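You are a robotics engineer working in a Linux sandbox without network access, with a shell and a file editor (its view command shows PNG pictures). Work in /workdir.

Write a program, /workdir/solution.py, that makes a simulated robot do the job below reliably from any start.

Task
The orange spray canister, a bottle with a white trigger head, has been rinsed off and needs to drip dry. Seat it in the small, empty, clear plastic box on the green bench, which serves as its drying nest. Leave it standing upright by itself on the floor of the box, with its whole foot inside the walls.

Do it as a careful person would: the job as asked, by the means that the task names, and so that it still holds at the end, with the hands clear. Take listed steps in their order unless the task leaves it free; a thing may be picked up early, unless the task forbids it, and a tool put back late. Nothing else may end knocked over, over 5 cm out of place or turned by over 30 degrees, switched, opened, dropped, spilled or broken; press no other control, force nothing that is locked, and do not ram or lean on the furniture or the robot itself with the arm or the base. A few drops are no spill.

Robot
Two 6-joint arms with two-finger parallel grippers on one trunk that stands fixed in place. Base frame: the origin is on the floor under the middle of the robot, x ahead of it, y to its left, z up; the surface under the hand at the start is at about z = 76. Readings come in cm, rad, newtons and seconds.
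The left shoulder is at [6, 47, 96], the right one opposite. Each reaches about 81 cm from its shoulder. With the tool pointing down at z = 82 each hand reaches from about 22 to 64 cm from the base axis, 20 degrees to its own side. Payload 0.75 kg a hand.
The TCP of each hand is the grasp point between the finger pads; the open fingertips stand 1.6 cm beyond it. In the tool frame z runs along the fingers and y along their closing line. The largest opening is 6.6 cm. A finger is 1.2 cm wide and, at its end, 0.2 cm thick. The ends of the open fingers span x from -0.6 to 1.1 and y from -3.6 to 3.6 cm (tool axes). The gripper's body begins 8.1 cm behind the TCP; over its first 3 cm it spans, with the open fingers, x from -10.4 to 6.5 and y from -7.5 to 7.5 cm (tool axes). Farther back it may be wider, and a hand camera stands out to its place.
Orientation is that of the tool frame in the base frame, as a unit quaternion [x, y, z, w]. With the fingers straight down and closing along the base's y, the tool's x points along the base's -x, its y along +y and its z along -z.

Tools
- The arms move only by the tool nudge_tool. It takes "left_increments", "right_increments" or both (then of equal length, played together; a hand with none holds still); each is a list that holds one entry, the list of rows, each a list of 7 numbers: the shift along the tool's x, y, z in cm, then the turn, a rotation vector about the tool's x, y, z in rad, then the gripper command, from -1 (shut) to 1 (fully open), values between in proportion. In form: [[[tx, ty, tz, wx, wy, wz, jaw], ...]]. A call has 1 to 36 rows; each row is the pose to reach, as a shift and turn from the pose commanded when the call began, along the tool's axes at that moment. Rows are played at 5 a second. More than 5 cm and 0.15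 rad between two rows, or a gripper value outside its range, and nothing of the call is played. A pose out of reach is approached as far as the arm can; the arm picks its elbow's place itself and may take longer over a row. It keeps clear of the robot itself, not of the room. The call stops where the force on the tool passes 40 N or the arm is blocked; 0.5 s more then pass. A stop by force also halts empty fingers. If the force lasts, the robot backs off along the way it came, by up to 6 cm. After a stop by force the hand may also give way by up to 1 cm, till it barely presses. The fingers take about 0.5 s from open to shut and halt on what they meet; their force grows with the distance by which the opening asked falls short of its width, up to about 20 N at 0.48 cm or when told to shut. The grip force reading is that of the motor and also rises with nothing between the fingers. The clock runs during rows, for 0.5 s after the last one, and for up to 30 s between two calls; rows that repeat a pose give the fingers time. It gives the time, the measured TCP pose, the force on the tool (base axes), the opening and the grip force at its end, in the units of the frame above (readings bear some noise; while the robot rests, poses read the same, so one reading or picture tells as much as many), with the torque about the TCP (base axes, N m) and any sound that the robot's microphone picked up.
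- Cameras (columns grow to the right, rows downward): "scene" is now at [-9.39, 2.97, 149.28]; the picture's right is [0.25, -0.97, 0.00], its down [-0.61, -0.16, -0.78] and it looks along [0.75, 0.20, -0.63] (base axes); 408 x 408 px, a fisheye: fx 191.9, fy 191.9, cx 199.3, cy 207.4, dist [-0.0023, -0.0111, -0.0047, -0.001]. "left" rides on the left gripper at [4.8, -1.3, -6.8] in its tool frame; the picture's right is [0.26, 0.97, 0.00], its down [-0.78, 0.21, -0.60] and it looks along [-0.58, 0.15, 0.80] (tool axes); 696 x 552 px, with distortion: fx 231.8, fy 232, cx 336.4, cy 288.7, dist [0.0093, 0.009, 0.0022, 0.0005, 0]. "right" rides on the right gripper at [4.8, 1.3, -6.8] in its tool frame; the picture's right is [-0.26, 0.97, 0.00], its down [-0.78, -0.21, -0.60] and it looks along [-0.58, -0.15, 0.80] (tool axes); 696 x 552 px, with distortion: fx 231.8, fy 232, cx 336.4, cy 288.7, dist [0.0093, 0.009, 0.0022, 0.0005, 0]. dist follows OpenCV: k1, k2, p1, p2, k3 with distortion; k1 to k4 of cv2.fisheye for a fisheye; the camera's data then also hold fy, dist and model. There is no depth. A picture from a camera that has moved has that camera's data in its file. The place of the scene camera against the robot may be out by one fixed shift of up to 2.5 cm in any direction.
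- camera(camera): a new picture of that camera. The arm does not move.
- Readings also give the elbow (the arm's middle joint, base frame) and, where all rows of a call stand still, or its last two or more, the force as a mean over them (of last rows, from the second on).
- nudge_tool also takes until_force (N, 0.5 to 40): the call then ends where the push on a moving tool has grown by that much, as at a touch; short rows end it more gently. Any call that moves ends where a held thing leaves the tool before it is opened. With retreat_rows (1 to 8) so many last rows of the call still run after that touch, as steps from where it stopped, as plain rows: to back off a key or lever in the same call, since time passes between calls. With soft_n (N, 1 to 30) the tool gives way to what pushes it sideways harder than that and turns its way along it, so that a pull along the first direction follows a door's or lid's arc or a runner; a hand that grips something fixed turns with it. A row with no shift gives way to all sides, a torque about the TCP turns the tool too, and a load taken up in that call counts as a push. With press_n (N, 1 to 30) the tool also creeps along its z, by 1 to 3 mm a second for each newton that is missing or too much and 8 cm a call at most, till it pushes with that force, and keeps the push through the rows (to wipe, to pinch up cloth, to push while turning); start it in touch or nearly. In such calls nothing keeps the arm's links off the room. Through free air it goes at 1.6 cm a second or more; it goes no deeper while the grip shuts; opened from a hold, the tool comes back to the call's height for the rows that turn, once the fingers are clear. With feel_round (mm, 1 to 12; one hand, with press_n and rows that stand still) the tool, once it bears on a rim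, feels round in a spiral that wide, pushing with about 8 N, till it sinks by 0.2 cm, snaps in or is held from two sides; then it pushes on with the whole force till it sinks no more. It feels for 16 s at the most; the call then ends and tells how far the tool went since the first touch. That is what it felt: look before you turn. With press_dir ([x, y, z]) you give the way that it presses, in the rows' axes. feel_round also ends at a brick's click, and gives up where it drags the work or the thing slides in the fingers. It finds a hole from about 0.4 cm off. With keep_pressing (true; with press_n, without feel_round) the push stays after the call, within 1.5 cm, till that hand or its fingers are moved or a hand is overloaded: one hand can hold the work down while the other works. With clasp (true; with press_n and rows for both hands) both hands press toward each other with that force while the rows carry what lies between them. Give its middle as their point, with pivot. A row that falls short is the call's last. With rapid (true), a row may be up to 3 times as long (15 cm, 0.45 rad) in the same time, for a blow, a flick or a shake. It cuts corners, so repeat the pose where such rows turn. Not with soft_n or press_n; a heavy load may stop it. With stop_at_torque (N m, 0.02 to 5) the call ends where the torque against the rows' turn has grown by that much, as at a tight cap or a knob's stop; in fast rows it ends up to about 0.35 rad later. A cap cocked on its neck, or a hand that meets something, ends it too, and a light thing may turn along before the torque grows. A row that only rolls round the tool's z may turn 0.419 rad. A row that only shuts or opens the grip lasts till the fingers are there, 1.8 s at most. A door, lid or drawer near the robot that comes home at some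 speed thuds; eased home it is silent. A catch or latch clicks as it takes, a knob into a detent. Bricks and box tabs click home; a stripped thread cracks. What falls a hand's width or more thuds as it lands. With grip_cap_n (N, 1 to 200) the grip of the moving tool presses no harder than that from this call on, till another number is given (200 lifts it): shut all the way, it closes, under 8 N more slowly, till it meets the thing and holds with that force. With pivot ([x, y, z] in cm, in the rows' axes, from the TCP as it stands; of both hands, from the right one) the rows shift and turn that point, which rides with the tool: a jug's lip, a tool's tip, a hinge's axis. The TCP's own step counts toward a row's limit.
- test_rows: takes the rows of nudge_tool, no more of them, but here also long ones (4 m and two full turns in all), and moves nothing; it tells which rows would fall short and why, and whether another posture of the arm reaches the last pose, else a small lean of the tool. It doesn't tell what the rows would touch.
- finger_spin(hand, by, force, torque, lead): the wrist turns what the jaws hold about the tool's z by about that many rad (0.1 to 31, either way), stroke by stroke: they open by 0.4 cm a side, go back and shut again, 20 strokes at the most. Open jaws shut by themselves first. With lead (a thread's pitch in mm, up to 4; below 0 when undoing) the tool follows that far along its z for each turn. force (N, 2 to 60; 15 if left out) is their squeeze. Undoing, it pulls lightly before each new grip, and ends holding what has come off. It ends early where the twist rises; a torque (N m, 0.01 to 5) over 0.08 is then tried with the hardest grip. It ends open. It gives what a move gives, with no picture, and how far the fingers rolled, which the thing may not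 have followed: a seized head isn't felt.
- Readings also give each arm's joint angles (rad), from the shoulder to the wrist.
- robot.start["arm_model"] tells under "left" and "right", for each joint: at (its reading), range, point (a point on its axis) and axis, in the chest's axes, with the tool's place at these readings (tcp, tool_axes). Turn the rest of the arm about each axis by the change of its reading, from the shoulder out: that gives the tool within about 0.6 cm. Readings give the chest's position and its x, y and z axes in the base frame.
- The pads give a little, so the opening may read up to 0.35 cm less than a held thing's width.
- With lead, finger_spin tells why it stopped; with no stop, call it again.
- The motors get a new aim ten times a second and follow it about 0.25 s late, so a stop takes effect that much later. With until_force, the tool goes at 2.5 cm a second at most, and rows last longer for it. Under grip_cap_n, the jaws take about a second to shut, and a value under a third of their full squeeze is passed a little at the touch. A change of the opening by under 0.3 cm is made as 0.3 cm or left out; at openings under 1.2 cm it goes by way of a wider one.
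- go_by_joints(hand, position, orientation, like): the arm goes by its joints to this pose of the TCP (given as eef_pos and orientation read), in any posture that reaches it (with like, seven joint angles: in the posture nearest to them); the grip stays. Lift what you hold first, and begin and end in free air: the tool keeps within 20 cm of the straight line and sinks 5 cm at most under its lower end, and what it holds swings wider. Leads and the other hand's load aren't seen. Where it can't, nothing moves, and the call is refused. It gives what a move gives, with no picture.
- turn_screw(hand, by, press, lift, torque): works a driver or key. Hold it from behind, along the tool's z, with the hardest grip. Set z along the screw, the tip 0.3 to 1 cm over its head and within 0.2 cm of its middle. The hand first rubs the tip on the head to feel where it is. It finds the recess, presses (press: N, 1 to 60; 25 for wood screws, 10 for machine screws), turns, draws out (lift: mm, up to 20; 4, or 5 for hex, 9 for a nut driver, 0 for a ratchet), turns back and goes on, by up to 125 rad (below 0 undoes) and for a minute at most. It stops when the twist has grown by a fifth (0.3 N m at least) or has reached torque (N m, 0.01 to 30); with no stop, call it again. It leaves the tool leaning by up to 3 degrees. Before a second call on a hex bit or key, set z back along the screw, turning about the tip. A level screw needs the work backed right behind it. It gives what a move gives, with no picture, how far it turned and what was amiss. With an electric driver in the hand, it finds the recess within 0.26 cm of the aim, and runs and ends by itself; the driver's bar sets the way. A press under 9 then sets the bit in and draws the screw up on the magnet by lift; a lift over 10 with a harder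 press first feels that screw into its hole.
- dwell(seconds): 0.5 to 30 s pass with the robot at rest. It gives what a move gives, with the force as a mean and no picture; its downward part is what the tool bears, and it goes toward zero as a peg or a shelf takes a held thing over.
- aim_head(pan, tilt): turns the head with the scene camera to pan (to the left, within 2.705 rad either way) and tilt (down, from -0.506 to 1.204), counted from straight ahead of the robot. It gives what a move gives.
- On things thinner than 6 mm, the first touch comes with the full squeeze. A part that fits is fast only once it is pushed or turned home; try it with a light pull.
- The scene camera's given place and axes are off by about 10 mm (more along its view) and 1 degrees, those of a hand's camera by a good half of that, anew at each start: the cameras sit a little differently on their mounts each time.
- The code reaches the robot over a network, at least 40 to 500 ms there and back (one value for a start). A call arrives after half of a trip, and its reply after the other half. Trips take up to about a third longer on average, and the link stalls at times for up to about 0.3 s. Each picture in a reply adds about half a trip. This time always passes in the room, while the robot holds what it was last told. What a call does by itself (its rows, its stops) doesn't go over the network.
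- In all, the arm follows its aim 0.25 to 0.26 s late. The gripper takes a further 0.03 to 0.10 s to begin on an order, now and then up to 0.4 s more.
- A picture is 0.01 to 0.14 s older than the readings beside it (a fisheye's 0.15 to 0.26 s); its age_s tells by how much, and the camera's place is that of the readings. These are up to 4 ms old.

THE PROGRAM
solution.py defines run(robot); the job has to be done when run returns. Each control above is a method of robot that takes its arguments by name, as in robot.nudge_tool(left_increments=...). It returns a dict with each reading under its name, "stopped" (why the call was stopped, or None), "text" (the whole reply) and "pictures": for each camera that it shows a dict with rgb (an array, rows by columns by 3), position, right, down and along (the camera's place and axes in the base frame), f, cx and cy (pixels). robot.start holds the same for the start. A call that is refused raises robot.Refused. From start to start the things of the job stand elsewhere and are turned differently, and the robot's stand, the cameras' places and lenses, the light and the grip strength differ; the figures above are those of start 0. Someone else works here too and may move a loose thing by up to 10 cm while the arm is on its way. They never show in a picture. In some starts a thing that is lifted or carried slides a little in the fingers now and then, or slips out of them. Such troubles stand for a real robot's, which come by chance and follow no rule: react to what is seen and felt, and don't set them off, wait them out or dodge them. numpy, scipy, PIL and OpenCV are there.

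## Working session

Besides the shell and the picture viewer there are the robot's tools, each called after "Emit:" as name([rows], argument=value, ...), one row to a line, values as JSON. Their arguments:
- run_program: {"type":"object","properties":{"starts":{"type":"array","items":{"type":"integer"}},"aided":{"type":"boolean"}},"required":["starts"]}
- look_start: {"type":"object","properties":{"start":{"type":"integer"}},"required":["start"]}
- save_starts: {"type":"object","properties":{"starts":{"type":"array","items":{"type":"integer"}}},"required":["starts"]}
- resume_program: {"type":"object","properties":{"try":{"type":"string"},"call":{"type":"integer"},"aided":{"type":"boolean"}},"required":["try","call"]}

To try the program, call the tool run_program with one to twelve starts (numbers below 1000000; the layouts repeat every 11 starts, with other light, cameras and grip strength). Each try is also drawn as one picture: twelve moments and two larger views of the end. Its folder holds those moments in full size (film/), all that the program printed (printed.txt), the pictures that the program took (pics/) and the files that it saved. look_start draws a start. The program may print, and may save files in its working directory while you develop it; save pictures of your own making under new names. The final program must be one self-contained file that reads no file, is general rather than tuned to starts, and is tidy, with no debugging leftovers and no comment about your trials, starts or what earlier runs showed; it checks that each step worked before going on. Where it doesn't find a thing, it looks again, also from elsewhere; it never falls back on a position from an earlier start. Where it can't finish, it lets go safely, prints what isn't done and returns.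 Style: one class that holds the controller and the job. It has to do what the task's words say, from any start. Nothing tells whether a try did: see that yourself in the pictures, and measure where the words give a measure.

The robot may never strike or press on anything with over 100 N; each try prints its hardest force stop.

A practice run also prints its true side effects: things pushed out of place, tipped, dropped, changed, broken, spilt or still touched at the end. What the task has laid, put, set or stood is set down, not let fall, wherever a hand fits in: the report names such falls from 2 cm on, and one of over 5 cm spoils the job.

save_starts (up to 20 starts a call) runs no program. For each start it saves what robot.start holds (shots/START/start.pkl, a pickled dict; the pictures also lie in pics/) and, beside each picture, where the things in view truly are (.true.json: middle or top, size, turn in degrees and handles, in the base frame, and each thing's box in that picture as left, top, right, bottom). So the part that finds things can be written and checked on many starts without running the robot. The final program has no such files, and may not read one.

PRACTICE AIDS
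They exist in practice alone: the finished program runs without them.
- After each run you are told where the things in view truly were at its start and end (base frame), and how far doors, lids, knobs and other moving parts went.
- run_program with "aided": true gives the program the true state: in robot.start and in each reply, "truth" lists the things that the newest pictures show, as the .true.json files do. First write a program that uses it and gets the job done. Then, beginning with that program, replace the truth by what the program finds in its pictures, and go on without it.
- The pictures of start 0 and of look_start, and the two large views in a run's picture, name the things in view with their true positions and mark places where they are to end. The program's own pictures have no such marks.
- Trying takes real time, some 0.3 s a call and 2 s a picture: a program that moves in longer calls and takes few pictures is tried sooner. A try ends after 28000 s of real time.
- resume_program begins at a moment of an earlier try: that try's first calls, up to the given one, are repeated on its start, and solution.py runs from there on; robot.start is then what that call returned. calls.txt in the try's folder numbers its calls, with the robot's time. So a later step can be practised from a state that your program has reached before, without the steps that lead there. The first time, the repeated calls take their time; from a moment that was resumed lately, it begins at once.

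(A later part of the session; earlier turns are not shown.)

```bash
cd /workdir; ls; wc -l src/*; cat build.sh; cat src/a_head.py src/b_shapes.py src/c_init.py
```

```text
build.sh
dev
lg.sh
lst.py
pics
runs
shots
sm.py
solution.py
src
start0
  128 src/a_head.py
   95 src/b_shapes.py
   21 src/c_init.py
  251 src/d_vision.py
  123 src/e_look.py
  163 src/f_arms.py
  317 src/g_job.py
   61 src/z_dev.py
 1159 total
#!/bin/bash
# usage: build.sh [dev]
cd /workdir/src
cat a_head.py b_shapes.py c_init.py d_vision.py e_look.py f_arms.py g_job.py > /workdir/dev/prog.py
if [ "$1" = dev ]; then cat /workdir/dev/prog.py z_dev.py > /workdir/solution.py
elif [ "$1" = final ]; then cp /workdir/dev/prog.py /workdir/solution.py; fi
"""Stand the orange spray bottle in the clear box.

The bottle, the box and the fingertips are known by their shapes.  Their outlines are
fitted to the pictures together with the error of each camera's place, so that the
bottle is measured against the fingers for the grasp and against the box for the
setting down.  One hand carries the bottle by its head while the other one watches.

Lengths are in cm and angles in rad.  A pose is a pair (position, axes as columns).
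"""
import itertools

import cv2
import numpy as np
from scipy.spatial.transform import Rotation

HANDS = ("left", "right")
UP = np.array([0.0, 0.0, 1.0])
CAMERAS = HANDS + ("scene",)
BENCH = 76.0                        # height of the bench
PLATE = (20.5, 84.0)                # front edge and top of the plate that the arms stand on
BOX_HEIGHT, BOX_FLOOR = 6.1, 0.4
BOTTLE_HEIGHT = 22.5
LOW, HIGH = 3.0, BOX_HEIGHT + 2.0   # how high the foot is carried over the bench and over the box
STANDOFF, RISE = 10.0, 7.0          # how far from the grasp a hand comes in, and from how far above that
EASY_REACH = 59.0                   # farther from its shoulder a loaded arm grows too stiff to steer
STANDING, FALLEN = 0.09, 0.35       # the lean up to which the bottle may be let go, and from which it has fallen
ENOUGH = 0.35                       # weight of evidence at which a thing counts as seen
ATTEMPTS = 10
STILL = (np.zeros(3), np.eye(3))
HALF_TURN = (np.zeros(3), np.diag([-1.0, -1.0, 1.0]))


def unit(v):
    return v / (np.linalg.norm(v, axis=-1, keepdims=True) + 1e-12)


def turned(vector):
    return cv2.Rodrigues(np.asarray(vector, float))[0]


def turn_of(axes):
    return Rotation.from_matrix(axes).as_rotvec()


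def rot_y(angle):
    return turned([0, angle, 0])


def rot_z(angle):
    return turned([0, 0, angle])


def wrap(angle, period=2 * np.pi):
    return (angle + period / 2) % period - period / 2


def compose(a, b):
    return a[0] + a[1] @ b[0], a[1] @ b[1]


def invert(pose):
    return -pose[1].T @ pose[0], pose[1].T


def shifted(pose, by):
    return pose[0] + by, pose[1]


def lean(pose):
    return np.arccos(np.clip(pose[1][2, 2], -1, 1))


def heading(pose):
    """The turn about the vertical that is left when a pose is stood up the shortest way."""
    return np.arctan2(pose[1][1, 0] - pose[1][0, 1], pose[1][0, 0] + pose[1][1, 1])


def upright(pose, height=0.0):
    return np.array([*pose[0][:2], BENCH + height]), rot_z(heading(pose))


def apart(a, b):
    """The distance and the angle between two poses."""
    return np.linalg.norm(a[0] - b[0]), np.linalg.norm(turn_of(a[1].T @ b[1]))


def placed(balls, pose):
    return np.c_[balls[:, :3] @ pose[1].T + pose[0], balls[:, 3]]


def path_through(poses, step, turn_step=0.1):
    """Poses along the straight lines from the first pose through all the others."""
    path = []
    for a, b in zip(poses, poses[1:]):
        turn = turn_of(b[1] @ a[1].T)
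        count = int(max(np.linalg.norm(b[0] - a[0]) / step, np.linalg.norm(turn) / turn_step)) + 1
        path += [(a[0] + (b[0] - a[0]) * t, turned(turn * t) @ a[1]) for t in np.arange(1, count + 1) / count]
    return path


def ramp(x, low, high):
    return np.clip((x - low) / (high - low), 0, 1)


def tool_axes(azimuth, tilt, roll=0.0):
    """Fingers tilted from straight down toward the azimuth; with no roll the camera is underneath."""
    return rot_z(azimuth) @ rot_y(np.pi - tilt) @ rot_z(roll)


def oval(z, a, b, power=2.0):
    t = np.linspace(0, 2 * np.pi, 28, endpoint=False)
    radius = (np.abs(np.cos(t)) ** power + np.abs(np.sin(t)) ** power) ** (-1 / power)
    return np.c_[a * radius * np.cos(t), b * radius * np.sin(t), np.full(len(t), z)]


def rounded(z, a, b, radius):
    t = (np.arange(4)[:, None] + np.linspace(0, 1, 5)) * np.pi / 2
    corner = np.sign([np.cos(t.mean(1)), np.sin(t.mean(1))])[:, :, None]
    x, y = corner[0] * (a - radius) + radius * np.cos(t), corner[1] * (b - radius) + radius * np.sin(t)
    return np.c_[x.ravel(), y.ravel(), np.full(t.size, z)]


def slab(profile, half, bevel):
    """A convex (x, z) profile drawn out to both sides, with bevelled edges."""
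    profile = np.array(profile, float)
    inner = profile - bevel * unit(unit(profile - np.roll(profile, 1, 0)) + unit(profile - np.roll(profile, -1, 0)))
    return np.array([[x, side * y, z] for side in (-1, 1)
                     for points, y in ((profile, half - bevel), (inner, half)) for x, z in points])


# Kinds of surface.  A shape is a list of convex parts, each with its kind and its corners.
ORANGE, WHITE, MILK, DARK, RIM = range(5)


def bottle_shape():
    """The origin is under the middle of the foot and x points along the nozzle."""
    rings = [oval(*ring) for ring in (
        (0, 3.32, 1.88, 2.4), (0.52, 4.04, 2.6, 2.6), (8.21, 4.05, 2.53, 2.6), (9.26, 3.69, 2.38, 2.5),
        (10.4, 3.14, 1.93, 2.4), (12, 2.29, 1.82, 2.3), (13.2, 1.65, 1.62), (14.2, 1.31, 1.31), (16.4, 1.31, 1.31))]
    parts = [(ORANGE, np.vstack(pair)) for pair in zip(rings, rings[1:])]
    parts += [(ORANGE, np.vstack([oval(low, radius, radius), oval(high, radius, radius)]))
              for low, high, radius in ((16.43, 18.21, 1.62), (18.43, 19.38, 1.05))]
    parts += [(ORANGE, slab([(3.27, 19.85), (4.0, 20.22), (4.64, 17.66), (4.01, 17.71)], 0.7, 0.1)),
              (ORANGE, slab([(4.01, 17.71), (4.64, 17.66), (4.37, 15.75), (3.87, 15.69)], 0.7, 0.1)),
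              (WHITE, slab([(-2.32, 22.18), (4.27, 22.45), (4.41, 20.52), (0.97, 19.52), (-1.94, 19.3),
                            (-3.55, 20.63), (-3.03, 21.75)], 1.2, 0.19)),
              (WHITE, slab([(-1.94, 19.3), (-3.4, 18.42), (-4.0, 18.66), (-3.55, 20.63), (-3.03, 21.75)], 1.2, 0.19)),
              (ORANGE, slab([(4.46, 20.77), (5.73, 20.77), (5.73, 22.26), (4.46, 22.26)], 0.78, 0.1))]

    low, high, end, half, power = 1.5, 7.43, 3.63, np.array([4.04, 2.6, 1]), 2.6
    label = [(x, z, (0, 0, way)) for x in np.linspace(-end, end, 11)[1:-1] for z, way in ((low, 1), (high, -1))]
    label += [(x, z, (-np.sign(x), 0, 0)) for x in (-end, end) for z in np.linspace(low, high, 10)[1:-1]]
    points = np.array([(x, side * half[1] * (1 - abs(x / half[0]) ** power) ** (1 / power), z)
                       for side in (-1, 1) for x, z, _ in label])
    facing = unit(np.sign(points) * np.abs(points / half) ** (power - 1) / half * [1, 1, 0])
    across = np.array([inward for _, _, inward in label] * 2, float)
    across = unit(across - facing * (across * facing).sum(1, keepdims=True))

    def order(part, eye):
        if part[0] == WHITE:
            return 1 if eye[2] > 19.4 else -1
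        return 2 if part[1][:, 0].min() > 4 and eye[0] > 4.4 else 0

    return dict(parts=parts, order=order, middle=10 * UP, marks=(ORANGE, points, facing, across),
                blank=lambda p: (p[:, 2] > low - 0.1) & (p[:, 2] < high + 0.2) & (np.abs(p[:, 0]) < end + 0.25),
                balls=np.array([(0, 0, 3, 4.3), (0, 0, 8, 4.2), (0, 0, 13, 2.3), (0, 0, 17, 2), (-2.5, 0, 20.4, 2),
                                (0, 0, 21, 1.8), (2.5, 0, 21, 1.8), (4.6, 0, 21.4, 1.4), (4.2, 0, 17.4, 1.5)]))


def box_shape():
    """The origin is under the middle of the floor and x points along the long side."""
    parts = [(MILK, np.vstack([rounded(0.1, 7.03, 3.65, 2.2), rounded(5.7, 7.65, 4.03, 1.83)])),
             (MILK, np.vstack([rounded(BOX_HEIGHT, 8.1, 4.5, 2.54), rounded(5.63, 8.1, 4.5, 2.54)]))]
    crest = rounded(5.77, 7.64, 4.2, 2.15)
    sides = np.roll(crest, -1, 0) - crest
    counts = [1, 1, 1, 1, 12, 1, 1, 1, 1, 5] * 2
    points = np.array([corner + side * (k + 0.5) / count
                       for corner, side, count in zip(crest, sides, counts) for k in range(count)])
    marks = RIM, points, np.tile(UP, (len(points), 1)), np.repeat(unit(np.cross(sides, UP)), counts, 0)
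    return dict(parts=parts, order=lambda part, eye: 0, middle=3 * UP, marks=marks,
                blank=lambda p: np.zeros(len(p), bool),
                balls=np.array([(x, y, 3.6, 3.4) for x in (-5.5, -1.8, 1.8, 5.5) for y in (-2, 2)]))


def finger_shape():
    """The ends of the open fingers, in the tool frame."""
    sections = (1.6, (-0.1, 0.88), (3.26, 3.45)), (-2.0, (-1.45, 1.49), (3.57, 4.92))
    parts = [(DARK, np.array([(x, side * y, z) for z, xs, ys in sections for x in xs for y in ys])) for side in (-1, 1)]
    return dict(parts=parts, order=lambda part, eye: 0, middle=np.zeros(3), blank=lambda p: p[:, 2] < -1.7)


SHAPES = dict(bottle=bottle_shape(), box=box_shape(), fingers=finger_shape())
FOOT = oval(0, 3.9, 2.45, 2.6)
NOZZLE = (np.array([5.2, 0, 21.6]), np.eye(3))
STEP_FILTER = np.array([1, 1.5, 1.5, 1, 0, -1, -1.5, -1.5, -1]) / 5
RIDGE_FILTER = np.array([-0.35, -0.1, 0.1, 0.25, 0.3, 0.25, 0.1, -0.1, -0.35])

# Balls (x, y, z, radius) that fill the hand, in the tool frame: fingers first, then body, camera and wrist.
FINGER_BALLS = [(0.3, side * y, z, radius) for side in (-1, 1)
                for y, z, radius in ((3.5, 1, 0.7), (3.9, -1.5, 1.2), (4.5, -4, 1.8), (5, -6.5, 2.3))]
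HAND_BALLS = np.array(FINGER_BALLS + [(x, y, -10.1, 2) for x in (-4, 0, 4.5) for y in (-5.5, 0, 5.5)] + [
    (-8.4, 0, -10.1, 2), (4.8, 0, -7.8, 2.2), (-9, 0, -12, 3), (0, 0, -14, 4), (0, 0, -20, 4.5)])


def grasp_list():
    """Ways to hold the bottle, with the tool's pose and its way out in the bottle's frame.

    Fingers round the neck have the collar to bear on; on the head they hold by friction alone, which is
    a risk where the bottle is lifted high.  From the side they must fit in between neck and trigger.
    """
    grasps = []
    for tilt, azimuth in itertools.product((70, 80, 90), (0, 180, 90, 270)):
        axes, side = tool_axes(*np.radians([azimuth, tilt, 0])), azimuth % 180 > 0
        grasps.append(dict(pose=(14.7 * UP - 0.2 * axes[:, 2], axes), out=-axes[:, 2], widths=(2.2, 3.4),
                           jaw=0.45 if side else 1.0, cost=max(80 - tilt, 2 * (tilt - 80)) / 100 + 3 * side, risk=0))
    for tilt, azimuth, roll in itertools.product((3, 15, 30, 45, 60, 75, 85), (0, 180), (0, 180)):
        axes = tool_axes(*np.radians([azimuth, tilt, roll]))
        grasps.append(dict(pose=(20.4 * UP, axes), out=unit(UP - axes[:, 2]), widths=(1.9, 2.8),
                           jaw=1.0, cost=abs(tilt - 20) / 60 + 0.2 * (roll == 0), risk=2))
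    return grasps


GRASPS = grasp_list()


class Job:
    def __init__(self, robot):
        self.robot, self.now = robot, robot.start
        self.dice = np.random.default_rng(0)
        self.arm = {hand: self.measure_arm(hand) for hand in HANDS}
        self.aim = {hand: self.reading(hand) for hand in HANDS}     # the poses last commanded
        self.jaw = dict.fromkeys(HANDS, 1.0)
        self.mount = dict.fromkeys(CAMERAS, STILL)    # each camera on its mount, against its given place
        self.error = dict.fromkeys(CAMERAS, STILL)    # each camera as last fitted, against its mounted place
        self.tips = {}                                # each tool frame as its own camera sees it
        self.calibrated = set()                       # the hands whose camera has found the fingers
        self.where = {}                               # the poses of bottle and box
        self.front = np.inf                           # the least x at which a thing was seen to stand on the bench
        self.hand = None                              # the hand that is at the bottle
        self.grasp = None                             # the way in which that hand takes it
        self.grip = None                              # the bottle in that hand's tool frame, while it is held
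        self.stood = False                            # whether the bottle was last set down, rather than lost
        self.failed = []                              # the grasps that didn't come off
```

```bash
cd /workdir; cat src/d_vision.py src/e_look.py
```

```text
    # ------------------------------------------------------------------ pictures

    @staticmethod
    def view_of(picture, name):
        """A picture as maps of how much each pixel looks like each kind of surface."""
        rgb = cv2.GaussianBlur(picture["rgb"].astype(np.float32), (0, 0), 0.6)
        r, g, b = cv2.split(rgb + 2)
        least, most = np.minimum(np.minimum(r, g), b), np.maximum(np.maximum(r, g), b)
        green = (r < 0.6 * g) & (b < 1.05 * g) & (b > 0.6 * g) & (g > 50)
        level, pale = (np.median(g[green]), np.median((r / g)[green])) if green.sum() > 500 else (130.0, 0.25)
        hue = (g - b) / np.maximum(r - b, 1)
        orange = ramp((r - b) / r, 0.28, 0.55) * ramp(r - g, 5, 25) * ramp(hue, 0.1, 0.25) * ramp(r, 35, 60)
        white = ramp(least / most, 0.6, 0.8) * ramp(least / level, 0.6, 1.0)
        milk = ramp(r / g, pale + 0.06, pale + 0.3) * ramp(r / g, 1.15, 1.0) * ramp(g / level, 0.45, 0.65)
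        dark = ramp(most / level, 0.85, 0.5)
        width = 5 if name == "scene" else 13
        rim = ramp(cv2.morphologyEx(least, cv2.MORPH_TOPHAT, np.ones((width, width), np.uint8)) / level, 0.03, 0.2)
        u, _, v = np.linalg.svd(np.column_stack([picture["right"], picture["down"], picture["along"]]))
        return dict(name=name, picture=picture, pose=(np.array(picture["position"], float), u @ v),
                    grain=1.0 if name == "scene" else 2.0, wobble=0.02 if name == "scene" else 0.07, cover=(),
                    maps=np.array([orange, white, milk, dark, rim], np.float32),
                    tones=np.array([r - (g + b) / 2, least, r - g, -most, least], np.float32))

    @staticmethod
    def project(view, points):
        """Pixels of points that are given in the camera's frame."""
        lens = view["picture"]
        k = lens["dist"]
        x, y, z = np.moveaxis(points, -1, 0)
        if lens["model"] == "fisheye":
            r = np.hypot(x, y) + 1e-9
            t = np.arctan2(r, z)
            t2 = t * t
            scale = t * (1 + t2 * (k[0] + t2 * (k[1] + t2 * (k[2] + t2 * k[3])))) / r
            u, v = x * scale, y * scale
        else:
            z = np.maximum(z, 0.3)
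            x, y = x / z, y / z
            r2 = x * x + y * y
            scale = 1 + r2 * (k[0] + r2 * (k[1] + r2 * k[4]))
            u = x * scale + 2 * k[2] * x * y + k[3] * (r2 + 2 * x * x)
            v = y * scale + 2 * k[3] * x * y + k[2] * (r2 + 2 * y * y)
        return np.stack([lens["f"] * u + lens["cx"], lens["fy"] * v + lens["cy"]], -1)

    @staticmethod
    def in_frame(view, pixels, margin=0):
        height, width = view["maps"].shape[1:]
        return np.all((pixels >= margin) & (pixels <= np.array([width, height]) - 1 - margin), -1)

    def read(self, view, layers, kinds, pixels):
        """The value of each kind's layer at the pixels (rows, columns, 2), and zero outside the picture."""
        stack = view[layers]
        inside = self.in_frame(view, pixels)
        u = np.where(inside, pixels[..., 0], -9).astype(np.float32)
        v = np.where(inside, pixels[..., 1] + kinds * stack.shape[1], -9).astype(np.float32)
        return cv2.remap(stack.reshape(-1, stack.shape[2]), u, v, cv2.INTER_LINEAR)

    # ------------------------------------------------------------------ outlines

    def hulls(self, view, shape, seen):
        """The convex parts of a shape as the camera sees them, hindmost first."""
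        eye = invert(seen)[0]
        found = []
        for kind, corners in sorted(shape["parts"], key=lambda part: shape["order"](part, eye)):
            points = corners @ seen[1].T + seen[0]
            if points[:, 2].min() > 1.0:
                pixels = self.project(view, points)
                ring = cv2.convexHull(pixels.astype(np.float32), returnPoints=False)[:, 0]
                sides = np.roll(pixels[ring], -1, 0) - pixels[ring]
                found.append((kind, corners[ring], pixels[ring], sides, unit(sides[:, ::-1] * [1, -1])))
        return found

    @staticmethod
    def beyond(hull, pixels):
        """How far the pixels lie outside a hull."""
        return (pixels @ hull[4].T - (hull[2] * hull[4]).sum(1)).max(1)

    def outline(self, view, shape, seen, cover=()):
        """Points (in the shape's frame) along its visible edges, their outward normals in the picture, their kinds."""
        hulls = self.hulls(view, shape, seen)
        eye = invert(seen)[0]
        points, normals, kinds = [np.zeros((0, 3))], [np.zeros((0, 2))], [np.zeros(0, int)]
        for i, (kind, corners, pixels, sides, outward) in enumerate(hulls):
            run = np.r_[0, np.cumsum(np.linalg.norm(sides, axis=1))]
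            at = np.linspace(0, run[-1], int(np.clip(run[-1] / (2.5 * view["grain"]), 6, 90)), endpoint=False)
            side = np.searchsorted(run, at, "right") - 1
            share = ((at - run[side]) / (run[side + 1] - run[side] + 1e-9))[:, None]
            point = corners[side] * (1 - share) + np.roll(corners, -1, 0)[side] * share
            probe = pixels[side] + sides[side] * share + outward[side] * view["grain"]
            keep = ~shape["blank"](point)
            for j, hull in enumerate(hulls):
                if j > i or (j < i and hull[0] == kind):
                    keep &= self.beyond(hull, probe) > 0
            points.append(point[keep]), normals.append(outward[side][keep]), kinds.append(np.full(keep.sum(), kind))
        if "marks" in shape:
            kind, point, facing, across = shape["marks"]
            here, along, over = (self.project(view, p @ seen[1].T + seen[0]) for p in
                                 (point, point + 0.1 * np.cross(facing, across), point + 0.1 * across))
            normal = unit((along - here)[:, ::-1] * [1, -1])
            normal *= np.sign((normal * (over - here)).sum(1))[:, None]
            keep = (unit(eye - point) * facing).sum(1) > 0.3
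            for hull in hulls:
                if hull[1][:, 2].min() > point[:, 2].max() + 1 and eye[2] > 0:
                    keep &= self.beyond(hull, here) > 0
            points.append(point[keep]), normals.append(normal[keep]), kinds.append(np.full(keep.sum(), kind))
        points, normals, kinds = np.vstack(points), np.vstack(normals), np.concatenate(kinds)
        pixels = self.project(view, points @ seen[1].T + seen[0])
        keep = np.ones(len(points), bool)
        for hull in cover:
            keep &= self.beyond(hull, pixels) > 2 * view["grain"]
        return points[keep], normals[keep], kinds[keep]

    def edges(self, view, shape, seen, reach, cover=()):
        """Where the picture has each point of the outline, looking so many pixels to both sides."""
        points, normals, kinds = self.outline(view, shape, seen, cover)
        pixels = self.project(view, points @ seen[1].T + seen[0])
        keep = self.in_frame(view, pixels, 6)
        points, normals, kinds, pixels = points[keep], normals[keep], kinds[keep], pixels[keep]
        if not len(points):
            return dict(points=points, normals=normals, pixels=pixels, share=0.0, count=0)
        step = view["grain"] / 2

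        def across(layers, which, middles, count):
            offsets = np.arange(-count, count + 1)[:, None] * step
            return self.read(view, layers, which[:, None], middles[:, None] + offsets * normals[:, None])

        span = int(reach)
        runs = np.lib.stride_tricks.sliding_window_view(across("maps", kinds, pixels, span + 4), 9, 1)
        ridge = kinds == RIM
        answer = np.where(ridge[:, None], runs @ RIDGE_FILTER, runs @ STEP_FILTER)
        offsets = np.arange(-span, span + 1)
        best = np.argmax(answer * np.exp(-0.5 * (offsets / span) ** 2), 1)
        strength = answer[np.arange(len(best)), best]
        tone = across("tones", kinds, pixels + (offsets[best] * step)[:, None] * normals, 4)
        inner, outer = tone[:, :2].mean(1, keepdims=True), tone[:, -2:].mean(1, keepdims=True)
        crossing = np.clip((tone - outer) / np.maximum(inner - outer, 1), 0, 1).sum(1) - 4.5
        crest = np.maximum(tone - np.maximum(inner, outer), 0) + 1e-6
        offset = offsets[best] + np.clip(np.where(ridge, crest @ np.arange(-4, 5) / crest.sum(1), crossing), -2, 2)
        good = (strength > 0.3) & (ridge | (inner - outer > 10)[:, 0])
        close = good & (np.abs(offset) < 2.2)
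        hidden = ~close & (kinds != DARK) & (across("maps", np.full(len(kinds), DARK), pixels, 3).min(1) > 0.5)
        return dict(points=points[good], normals=normals[good], count=close.sum(),
                    pixels=(pixels + (offset * step)[:, None] * normals)[good],
                    share=close.sum() / (len(close) - 0.8 * hidden.sum() + 10))

    def likeness(self, view, shape, seen, positions, axes, cover=()):
        """How well the outline as seen at one pose fits the picture at many others (in the camera's frame)."""
        points, normals, kinds = self.outline(view, shape, seen, cover)
        if len(points) < 8:
            return np.zeros(len(positions))
        pick = np.linspace(0, len(points) - 1, min(len(points), 70)).astype(int)
        points, normals, kinds = points[pick], normals[pick], kinds[pick]
        pixels = self.project(view, points @ np.swapaxes(axes, -1, -2) + positions[:, None])
        gap = normals * max(1.5, 0.45 * view["picture"]["f"] / np.linalg.norm(seen[0] + seen[1] @ points.mean(0)))
        inner, outer = pixels - gap * (kinds != RIM)[:, None], pixels + gap * np.where(kinds == RIM, 1.6, 1)[:, None]
        inner, outer = self.read(view, "maps", kinds, inner), self.read(view, "maps", kinds, outer)
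        return (inner * (1 - 0.8 * outer)).mean(1)

    # ------------------------------------------------------------------ fitting

    def adjust(self, poses, priors, matches):
        """Least squares over the poses of things and cameras.  A match is (view, thing, edges)."""
        names = list(poses)
        slot = {name: slice(6 * i, 6 * i + 6) for i, name in enumerate(names)}
        stiffness = np.concatenate([1 / np.array(priors[name][1], float) for name in names]) ** 2
        poses = dict(poses)
        for _ in range(3):
            off = np.concatenate([np.r_[poses[n][0] - priors[n][0][0], turn_of(poses[n][1] @ priors[n][0][1].T)]
                                  for n in names])
            for name in names:
                if priors[name][1][5] > 5:
                    up = poses[name][1] @ priors[name][0][1][2]
                    off[slot[name]][3:] = np.cross(UP, up)
            normal, pull = np.diag(stiffness), stiffness * off
            for view, thing, edges in matches:
                if len(edges["points"]) < 6:
                    continue
                (eye, frame), (middle, axes) = poses[view["name"]], poses[thing]
                world = edges["points"] @ axes.T + middle
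                pixels = self.project(view, (world - eye + np.vstack([np.zeros(3), 0.01 * np.eye(3)])[:, None]) @ frame)
                miss = ((pixels - edges["pixels"]) * edges["normals"]).sum(-1)
                miss, slope = miss[0], (miss[1:] - miss[0]).T / 0.01
                rows = np.zeros((len(miss), len(off)))
                rows[:, slot[thing]] = np.c_[slope, np.cross(world - middle, slope)]
                rows[:, slot[view["name"]]] = -np.c_[slope, np.cross(world - eye, slope)]
                scale = max(0.5 * view["grain"], 1.5 * np.median(np.abs(miss)))
                weight = min(1, 40 / len(miss)) / (scale ** 2 + miss ** 2) / (1 + (miss / (3 * scale)) ** 2)
                normal, pull = normal + (rows.T * weight) @ rows, pull + (rows.T * weight) @ miss
            change = -np.linalg.solve(normal, pull)
            for name in names:
                step = change[slot[name]]
                poses[name] = poses[name][0] + step[:3], turned(step[3:]) @ poses[name][1]
        return poses

    def snap(self, view, thing, pose, spread, wobble, cover=()):
        """Draws a pose onto the edges of one picture.  Gives it as seen from the camera, and the edges."""
        name = view["name"]
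        poses = {thing: pose, name: view["pose"]}
        priors = {thing: (pose, spread), name: (view["pose"], [1e-3] * 3 + [wobble] * 3)}
        for reach in (10, 7, 5, 4):
            edges = self.edges(view, SHAPES[thing], compose(invert(poses[name]), poses[thing]), reach, cover)
            poses = self.adjust(poses, priors, [(view, thing, edges)])
        seen = compose(invert(poses[name]), poses[thing])
        return seen, self.edges(view, SHAPES[thing], seen, 4, cover)

    def lock_on(self, view, thing, pose, spread, wobble, cover=()):
        """Finds a thing near a pose in one picture, by a random search that narrows round its best guesses."""
        scale = np.r_[np.minimum(spread, [9, 9, 9, 0.4, 0.4, 0.4]), [wobble] * 3]
        eye, frame = view["pose"]
        middle = SHAPES[thing]["middle"]

        def place(guesses):
            own, swing = (Rotation.from_rotvec(guesses[:, i:i + 3]).as_matrix() for i in (3, 6))
            foot = pose[0] + pose[1] @ middle + guesses[:, :3] - own @ pose[1] @ middle
            return (swing @ (foot - eye)[..., None])[..., 0] @ frame, frame.T @ swing @ own @ pose[1]

        best = self.snap(view, thing, pose, spread, wobble, cover)
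        for width in (1.0, 1.5, 0.6, 1.0):
            if best[1]["share"] > 0.7:
                break
            guesses = np.vstack([np.zeros(9), self.dice.normal(size=(2500, 9)) * width])
            for shrink in (0.35, 0.2, 0.1, 0.0):
                positions, axes = place(guesses * scale)
                score = self.likeness(view, SHAPES[thing], (positions[0], axes[0]), positions, axes, cover)
                elite = guesses[np.argsort(0.002 * (guesses ** 2).sum(1) - score)[:25]]
                guesses = np.vstack([elite, np.repeat(elite, 40, 0) + self.dice.normal(size=(1000, 9)) * shrink])
            positions, axes = place(guesses[:1] * scale)
            tried = self.snap(view, thing, compose(view["pose"], (positions[0], axes[0])), spread, wobble, cover)
            best = max(best, tried, key=lambda fit: fit[1]["count"] * fit[1]["share"])
        return best

    def search(self, view, thing, postures, cover=()):
        """Looks over the whole bench for a thing in any of the postures (height and axes)."""
        shape, back = SHAPES[thing], invert(view["pose"])
        pitch = 1.2
        grid = np.array([(x * pitch, y * pitch, 0) for x in range(-5, 6) for y in range(-5, 6)])
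        guesses = []
        for x, y in itertools.product(np.arange(24, 66, 11 * pitch), np.arange(-53, 60, 11 * pitch)):
            found = []
            for height, axes in postures:
                middles = (grid + [x, y, BENCH + height + axes[2] @ shape["middle"]]) @ back[1].T + back[0]
                likely = self.read(view, "maps", shape["parts"][0][0], self.project(view, middles)[None])[0] > 0.3
                if likely.any():
                    turn = back[1] @ axes
                    positions = middles[likely] - turn @ shape["middle"]
                    score = self.likeness(view, shape, (positions[len(positions) // 2], turn), positions, turn, cover)
                    found.append((score.max(), compose(view["pose"], (positions[score.argmax()], turn))))
            guesses += sorted(found, key=lambda guess: -guess[0])[:4]
        guesses = sorted(guesses, key=lambda guess: -guess[0])[:8]
        fits = [self.snap(view, thing, pose, [2, 2, 0.2, 0.02, 0.02, 9], view["wobble"], cover) for _, pose in guesses]
        return sorted(fits, key=lambda fit: -fit[1]["share"])

    # ------------------------------------------------------------------ looking

    def view(self, name):
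        view = self.view_of(self.robot.camera(camera=name)["pictures"][name], name)
        view["pose"] = compose(view["pose"], self.mount[name])
        return view

    def calibrate(self, hand):
        """Finds how a hand's camera sits on its mount, from the open fingers in its picture."""
        self.mount[hand] = STILL
        view = self.view(hand)
        given = compose(invert(view["pose"]), self.reading(hand))
        seen, edges = self.lock_on(view, "fingers", self.reading(hand), [0.6] * 3 + [0.01] * 3, 0.01)
        self.tips[hand] = seen if edges["share"] > 0.55 else given
        self.mount[hand] = compose(given, invert(self.tips[hand]))
        if edges["share"] > 0.55:
            self.calibrated.add(hand)

    def expect(self, thing, pose):
        """What to expect of a thing that was last taken to be at this pose: a pose and its spread."""
        if thing == "bottle" and self.grip is not None:
            return pose, [1.5, 1.5, 1.5, 0.12, 0.12, 0.15]
        if thing == "box":
            return upright(pose), [1.5, 1.5, 0.15, 0.01, 0.01, 0.15]
        if lean(pose) < 0.08 and abs(pose[0][2] - BENCH) < 1.2:
            inside = "box" in self.where and self.over_box(pose)
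            return upright(pose, BOX_FLOOR * inside), [1.5, 1.5, 0.25, 0.05, 0.05, 0.15]
        return pose, [1.5, 1.5, 1.0, 0.12, 0.12, 0.15]

    def fuse(self, views, things, matches):
        """Fits things and cameras to all pictures at once and drops the matches that disagree with the rest."""
        priors = {view["name"]: (view["pose"], [1.5] * 3 + [0.017] * 3 if view["name"] == "scene" else
                                 [0.7] * 3 + [0.07] * 3) for view in views}
        for thing, pose in things.items():
            pose, spread = self.expect(thing, pose)
            priors[thing] = pose, [8, 8, *spread[2:5], 9]
        while True:
            poses = {name: prior[0] for name, prior in priors.items()}
            for _ in range(3):
                poses = self.adjust(poses, priors, matches)
            again = [(view, thing, self.edges(view, SHAPES[thing], compose(invert(poses[view["name"]]), poses[thing]),
                                              4, view["cover"] if thing == "box" else ())) for view, thing, _ in matches]
            kept = [new[2]["share"] / old[2]["share"] for old, new in zip(matches, again)]
            strained = max(np.linalg.norm(turn_of(poses[view["name"]][1] @ view["pose"][1].T))
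                           / priors[view["name"]][1][5] for view in views) > 4
            if not matches or (min(kept) > 0.6 and not strained):
                return self.adjust(poses, priors, again), again
            weakest = np.argmin([match[2]["share"] * match[2]["count"] ** 0.3 for match in again])
            matches = matches[:weakest] + matches[weakest + 1:]

    def confirm(self, views, thing, pose, doubt=1.0):
        """Tests a guess against all pictures.  Gives the weight of the evidence, a better pose and the matches."""
        pose, spread = self.expect(thing, pose)
        matches = []
        for view in views:
            seen = compose(invert(compose(view["pose"], self.error[view["name"]])), pose)
            cover = view["cover"] if thing == "box" else ()
            points = self.outline(view, SHAPES[thing], seen, cover)[0]
            if self.in_frame(view, self.project(view, points @ seen[1].T + seen[0])).sum() > 25:
                _, edges = self.lock_on(view, thing, compose(view["pose"], seen), np.multiply(spread, doubt),
                                        view["wobble"], cover)
                if edges["share"] > 0.3 and edges["count"] > 20:
                    matches.append((view, thing, edges))
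        poses, matches = self.fuse(views, {thing: pose}, matches)
        weight = sum(max(0, edges["share"] - 0.3) for _, _, edges in matches)
        for view, _, _ in matches if thing == "bottle" else ():
            nozzle = self.project(view, compose(compose(invert(poses[view["name"]]), poses[thing]), NOZZLE)[0])
            orange, white = (self.read(view, "maps", kind, nozzle[None, None]).item() for kind in (ORANGE, WHITE))
            weight *= 1 + 0.08 * (orange - white)
        return weight, poses[thing], matches

    def hunt(self, views, thing, best):
        """Searches all pictures for a thing and gives the guess that they bear out best."""
        yaws = [rot_z(yaw) for yaw in np.arange(0, 2 * np.pi, np.pi / 8)]
        rounds = [[(0, rot_z(yaw)) for yaw in np.arange(0, np.pi, np.pi / 12)]] if thing == "box" else [
            [(0, yaw) for yaw in yaws],
            [(2.6, yaw @ turned([side * np.pi / 2, 0, 0])) for yaw in yaws for side in (-1, 1)],
            [(height, yaw @ turned(side * np.array(tip))) for yaw in yaws for side in (-1, 1)
             for height, tip in ((4.2, (0, 1.3, 0)), (2.6, (1.15, 0, 0)))]]
        for postures in rounds:
            leads = [(edges["share"], compose(view["pose"], seen)) for view in views for seen, edges in self.search(
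                view, thing, postures, view["cover"] if thing == "box" else ())[:2] if edges["share"] > 0.25]
            tried = []
            for _, pose in sorted(leads, key=lambda lead: -lead[0]):
                if len(tried) < 3 and all(np.linalg.norm(pose[0] - other) > 4 for other in tried):
                    tried.append(pose[0])
                    best = max(best, self.confirm(views, thing, pose), key=lambda guess: guess[0])
            if best[0] > 2 * ENOUGH:
                break
        return best

    def look(self):
        """Measures bottle, box and hands in new pictures.  Gives for each thing the cameras that saw it."""
        views = [self.view(name) for name in CAMERAS]
        if self.grip is not None:
            self.where["bottle"] = compose(self.tool(self.hand), self.grip)
        things, matches = {}, []
        for thing in ("bottle", "box"):
            best = self.confirm(views, thing, self.where[thing]) if thing in self.where else (0, None, [])
            if thing == "bottle" and self.grip is not None:
                if best[0] < 2 * ENOUGH:
                    best = max(best, self.confirm(views, thing, self.where[thing], 2.5), key=lambda guess: guess[0])
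            elif best[0] < (2 * ENOUGH if thing == "bottle" and self.hand is None else ENOUGH):
                best = self.hunt(views, thing, best)
            if best[2] and thing == "bottle" and self.hand is None:
                best = max(best, self.confirm(views, thing, compose(best[1], HALF_TURN)), key=lambda guess: guess[0])
            if best[0] >= ENOUGH:
                things[thing] = best[1]
                matches += best[2]
            if thing == "bottle" and things:
                for view in views:
                    eye = self.fuse(views, things, matches)[0][view["name"]]
                    view["cover"] = self.hulls(view, SHAPES[thing], compose(invert(eye), things[thing]))
        poses, matches = self.fuse(views, things, matches)
        seen = dict(bottle=set(), box=set())
        for view, thing, _ in matches:
            seen[thing].add(view["name"])
            self.where[thing] = poses[thing]
            self.error[view["name"]] = compose(invert(view["pose"]), poses[view["name"]])
        if self.grip is not None and seen["bottle"]:
            self.grip = compose(invert(self.tool(self.hand)), self.where["bottle"])
        return seen
```

```bash
cd /workdir; cat src/f_arms.py
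```

```text
    # ------------------------------------------------------------------ the arms' geometry

    def measure_arm(self, hand):
        """Link lengths and joint ranges, from the robot's model turned back to zero readings."""
        model, chest, real = self.now["arm_model"][hand], self.now["chest position"], [0, 1, 3, 4, 5, 6]
        points = np.vstack([np.array(model["point"])[real], model["tcp"]]) + chest
        axes, at = unit(np.array(model["axis"])[real]), np.array(model["at"])[real]
        for i in reversed(range(6)):
            back = turned(-axes[i] * at[i])
            points[i + 1:] = (points[i + 1:] - points[i]) @ back.T + points[i]
            axes[i + 1:] = axes[i + 1:] @ back.T
        upper = points[2] - points[1]
        return dict(shoulder=points[1], upper=np.linalg.norm(upper), bend=np.arctan2(upper[0], upper[2]),
                    fore=np.linalg.norm(points[4] - points[2]), tool=np.linalg.norm(points[6] - points[4]),
                    sign=np.sign(axes.sum(1)), range=np.array(model["range"])[real])

    @staticmethod
    def other(hand):
        return HANDS[hand == "left"]

    def reading(self, hand):
        return np.array(self.now[hand + "_eef_pos"]), Rotation.from_quat(self.now[hand + "_orientation"]).as_matrix()

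    def tool(self, hand):
        """The tool's pose: its reading, corrected by what its camera last showed."""
        return compose(compose(self.reading(hand), invert(self.tips[hand])), compose(self.error[hand], self.tips[hand]))

    def joints(self, hand):
        return np.delete(self.now[hand + "_joint angles"], 2)

    def forward(self, hand, joints):
        """The tool's pose, the elbow and the wrist."""
        arm = self.arm[hand]
        q = joints * arm["sign"]
        elbow = arm["shoulder"] + rot_z(q[0]) @ rot_y(q[1] + arm["bend"])[:, 2] * arm["upper"]
        fore = rot_z(q[0]) @ rot_y(q[1] + q[2])
        wrist = elbow + fore[:, 2] * arm["fore"]
        axes = fore @ rot_z(q[3]) @ rot_y(q[4]) @ rot_z(q[5])
        return (wrist + axes[:, 2] * arm["tool"], axes), elbow, wrist

    def inverse(self, hand, pose):
        """The postures that reach a pose within the joints' ranges."""
        arm = self.arm[hand]
        wrist = pose[0] - pose[1][:, 2] * arm["tool"] - arm["shoulder"]
        span = np.linalg.norm(wrist)
        cosine = (span ** 2 - arm["upper"] ** 2 - arm["fore"] ** 2) / (2 * arm["upper"] * arm["fore"])
        if abs(cosine) >= 1:
            return []
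        knee, waist = np.arccos(cosine), np.arctan2(wrist[1], wrist[0])
        pitch = np.arccos(wrist[2] / span) - np.arctan2(arm["fore"] * np.sin(knee), arm["upper"] + arm["fore"] * cosine)
        m = (rot_z(waist) @ rot_y(pitch + knee)).T @ pose[1]
        postures = [arm["sign"] * [waist, pitch - arm["bend"], knee + arm["bend"], np.arctan2(s * m[1, 2], s * m[0, 2]),
                                   s * np.arccos(np.clip(m[2, 2], -1, 1)), np.arctan2(s * m[2, 1], -s * m[2, 0])]
                    for s in (1, -1)]
        return [q for q in postures if np.all((q > arm["range"][:, 0] + 0.08) & (q < arm["range"][:, 1] - 0.08))]

    def follow(self, hand, joints, path):
        """The postures along a path, or None if the arm can't follow it smoothly."""
        postures = [joints]
        for pose in path:
            near = [q for q in self.inverse(hand, pose) if np.abs(q - postures[-1]).max() < 0.55]
            if not near:
                return None
            postures.append(near[0])
        return np.array(postures)

    def strain(self, hand, postures):
        """A cost for coming near a joint's end, a straight wrist or a straight elbow."""
        arm = self.arm[hand]
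        room = np.minimum(postures - arm["range"][:, 0], arm["range"][:, 1] - postures).min()
        return 9 * (max(0, 0.35 - room) + max(0, 0.5 - np.abs(postures[:, 4]).min())
                    + max(0, 0.85 - (postures[:, 2] - arm["bend"]).min()))

    def balls(self, hand, joints):
        """Balls that fill the hand, the upper arm and the forearm."""
        pose, elbow, wrist = self.forward(hand, joints)
        links = [(*(a + (b - a) * t), 4.5) for a, b in ((self.arm[hand]["shoulder"], elbow), (elbow, wrist))
                 for t in (0.4, 0.6, 0.8, 1.0)]
        return np.vstack([placed(HAND_BALLS, pose), links])

    def obstacles(self, *things):
        return np.vstack([np.zeros((0, 4))] + [placed(SHAPES[thing]["balls"], self.where[thing])
                                               for thing in things if thing in self.where])

    def clearance(self, hand, joints, obstacles, floor=BENCH, finger_allowance=0.0):
        """The least gap from an arm to the floor, the bench's back, the plate, its own shoulder and the obstacles."""
        def gaps(to):
            return (np.linalg.norm(balls[:, None, :3] - to[:, :3], axis=2) - to[:, 3]).min(1, initial=np.inf)

        balls, count, shoulder = self.balls(hand, joints), len(HAND_BALLS), self.arm[hand]["shoulder"]
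        own = gaps(np.array([(*(shoulder - 8 * UP), 10), (*shoulder, 7), *balls[count:count + 4]]))
        own[count:] = np.inf
        plate = np.linalg.norm(np.maximum(balls[:, [0, 2]] - PLATE, 0), axis=1)
        back = max([35] + [pose[0][0] for pose in self.where.values()]) + 25
        gap = np.min([balls[:, 2] - floor, back - balls[:, 0], plate, own, gaps(obstacles)], 0) - balls[:, 3]
        gap[:len(FINGER_BALLS)] += finger_allowance
        return gap.min()

    def route(self, hand, goal, floor=BENCH + 6):
        """Postures that lead to the goal with room to spare, or None."""
        start, idle = self.joints(hand), self.other(hand)
        obstacles = np.vstack([self.obstacles("bottle", "box"), self.balls(idle, self.joints(idle))])
        ends = [(q, self.clearance(hand, q, obstacles, floor)) for q in (start, goal)]

        def free(a, b):
            return all(self.clearance(hand, q, obstacles, floor)
                       > min(3.5, *(gap - 0.3 + 8 * np.abs(q - end).max() for end, gap in ends))
                       for q in np.linspace(a, b, int(np.abs(b - a).max() / 0.06) + 2)[1:])

        def raised(q, by):
            return np.clip(q - [0, by, 0, 0, 0, 0], *(self.arm[hand]["range"] + [0.1, -0.1]).T)

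        middle = (start + goal) / 2
        ways = [[]] + [[raised(q, by) for q in via] for by in (0.2, 0.4, 0.6, 0.9)
                       for via in ([middle], [start], [goal], [start, goal])]
        ways += [[raised(middle + self.dice.normal(size=6) * spread, 0.3)] for spread in np.linspace(0.2, 0.6, 60)]
        return next((way + [goal] for way in ways if all(map(free, [start] + way, way + [goal]))), None)

    # ------------------------------------------------------------------ moving

    def note(self, hand, reply, aim):
        """Takes in the reply to a move; a move that was stopped is a setback."""
        self.now = reply
        self.aim[hand] = self.reading(hand) if reply["stopped"] else aim
        if reply["stopped"]:
            raise RuntimeError(f"the {hand} hand was stopped: {reply['stopped']}")

    def travel(self, hand, way):
        """Goes through the postures in legs so short that the robot takes no path of its own."""
        way = [self.joints(hand)] + way
        for joints in (q for a, b in zip(way, way[1:]) for q in np.linspace(a, b, int(np.abs(b - a).max() / 0.9) + 2)[1:]):
            pose = self.forward(hand, joints)[0]
            self.note(hand, self.robot.go_by_joints(
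                hand=hand, position=pose[0].tolist(), orientation=Rotation.from_matrix(pose[1]).as_quat().tolist(),
                like=np.insert(joints, 2, 0.0).tolist()), pose)

    def play(self, hand, aims, jaws=None):
        jaws = [self.jaw[hand]] * len(aims) if jaws is None else jaws
        for first in range(0, len(aims), 36):
            part = list(zip(aims, jaws))[first:first + 36]
            steps = [(compose(invert(self.aim[hand]), aim), jaw) for aim, jaw in part]
            rows = [[*step[0].tolist(), *turn_of(step[1]).tolist(), float(jaw)] for step, jaw in steps]
            self.jaw[hand] = part[-1][1]
            self.note(hand, self.robot.nudge_tool(**{hand + "_increments": [rows]}), part[-1][0])

    def move(self, hand, *poses, step=1.5):
        """Takes the tool along straight lines, its command staying as far ahead of it as it is now."""
        at, aim = self.tool(hand), self.aim[hand]
        self.play(hand, path_through([aim] + [(pose[0] - at[0] + aim[0], pose[1] @ at[1].T @ aim[1])
                                              for pose in poses], step))

    def reach(self, hand, *poses, step=1.5, within=0.3):
        """Moves, then makes up for what the soft joints have fallen short by."""
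        self.move(hand, *poses, step=step)
        for _ in range(2):
            distance, angle = apart(poses[-1], self.tool(hand))
            if distance < within and angle < 0.1 * within:
                break
            self.move(hand, poses[-1], step=step)

    def set_jaws(self, hand, jaws):
        self.play(hand, [self.aim[hand]] * len(jaws), jaws)
```

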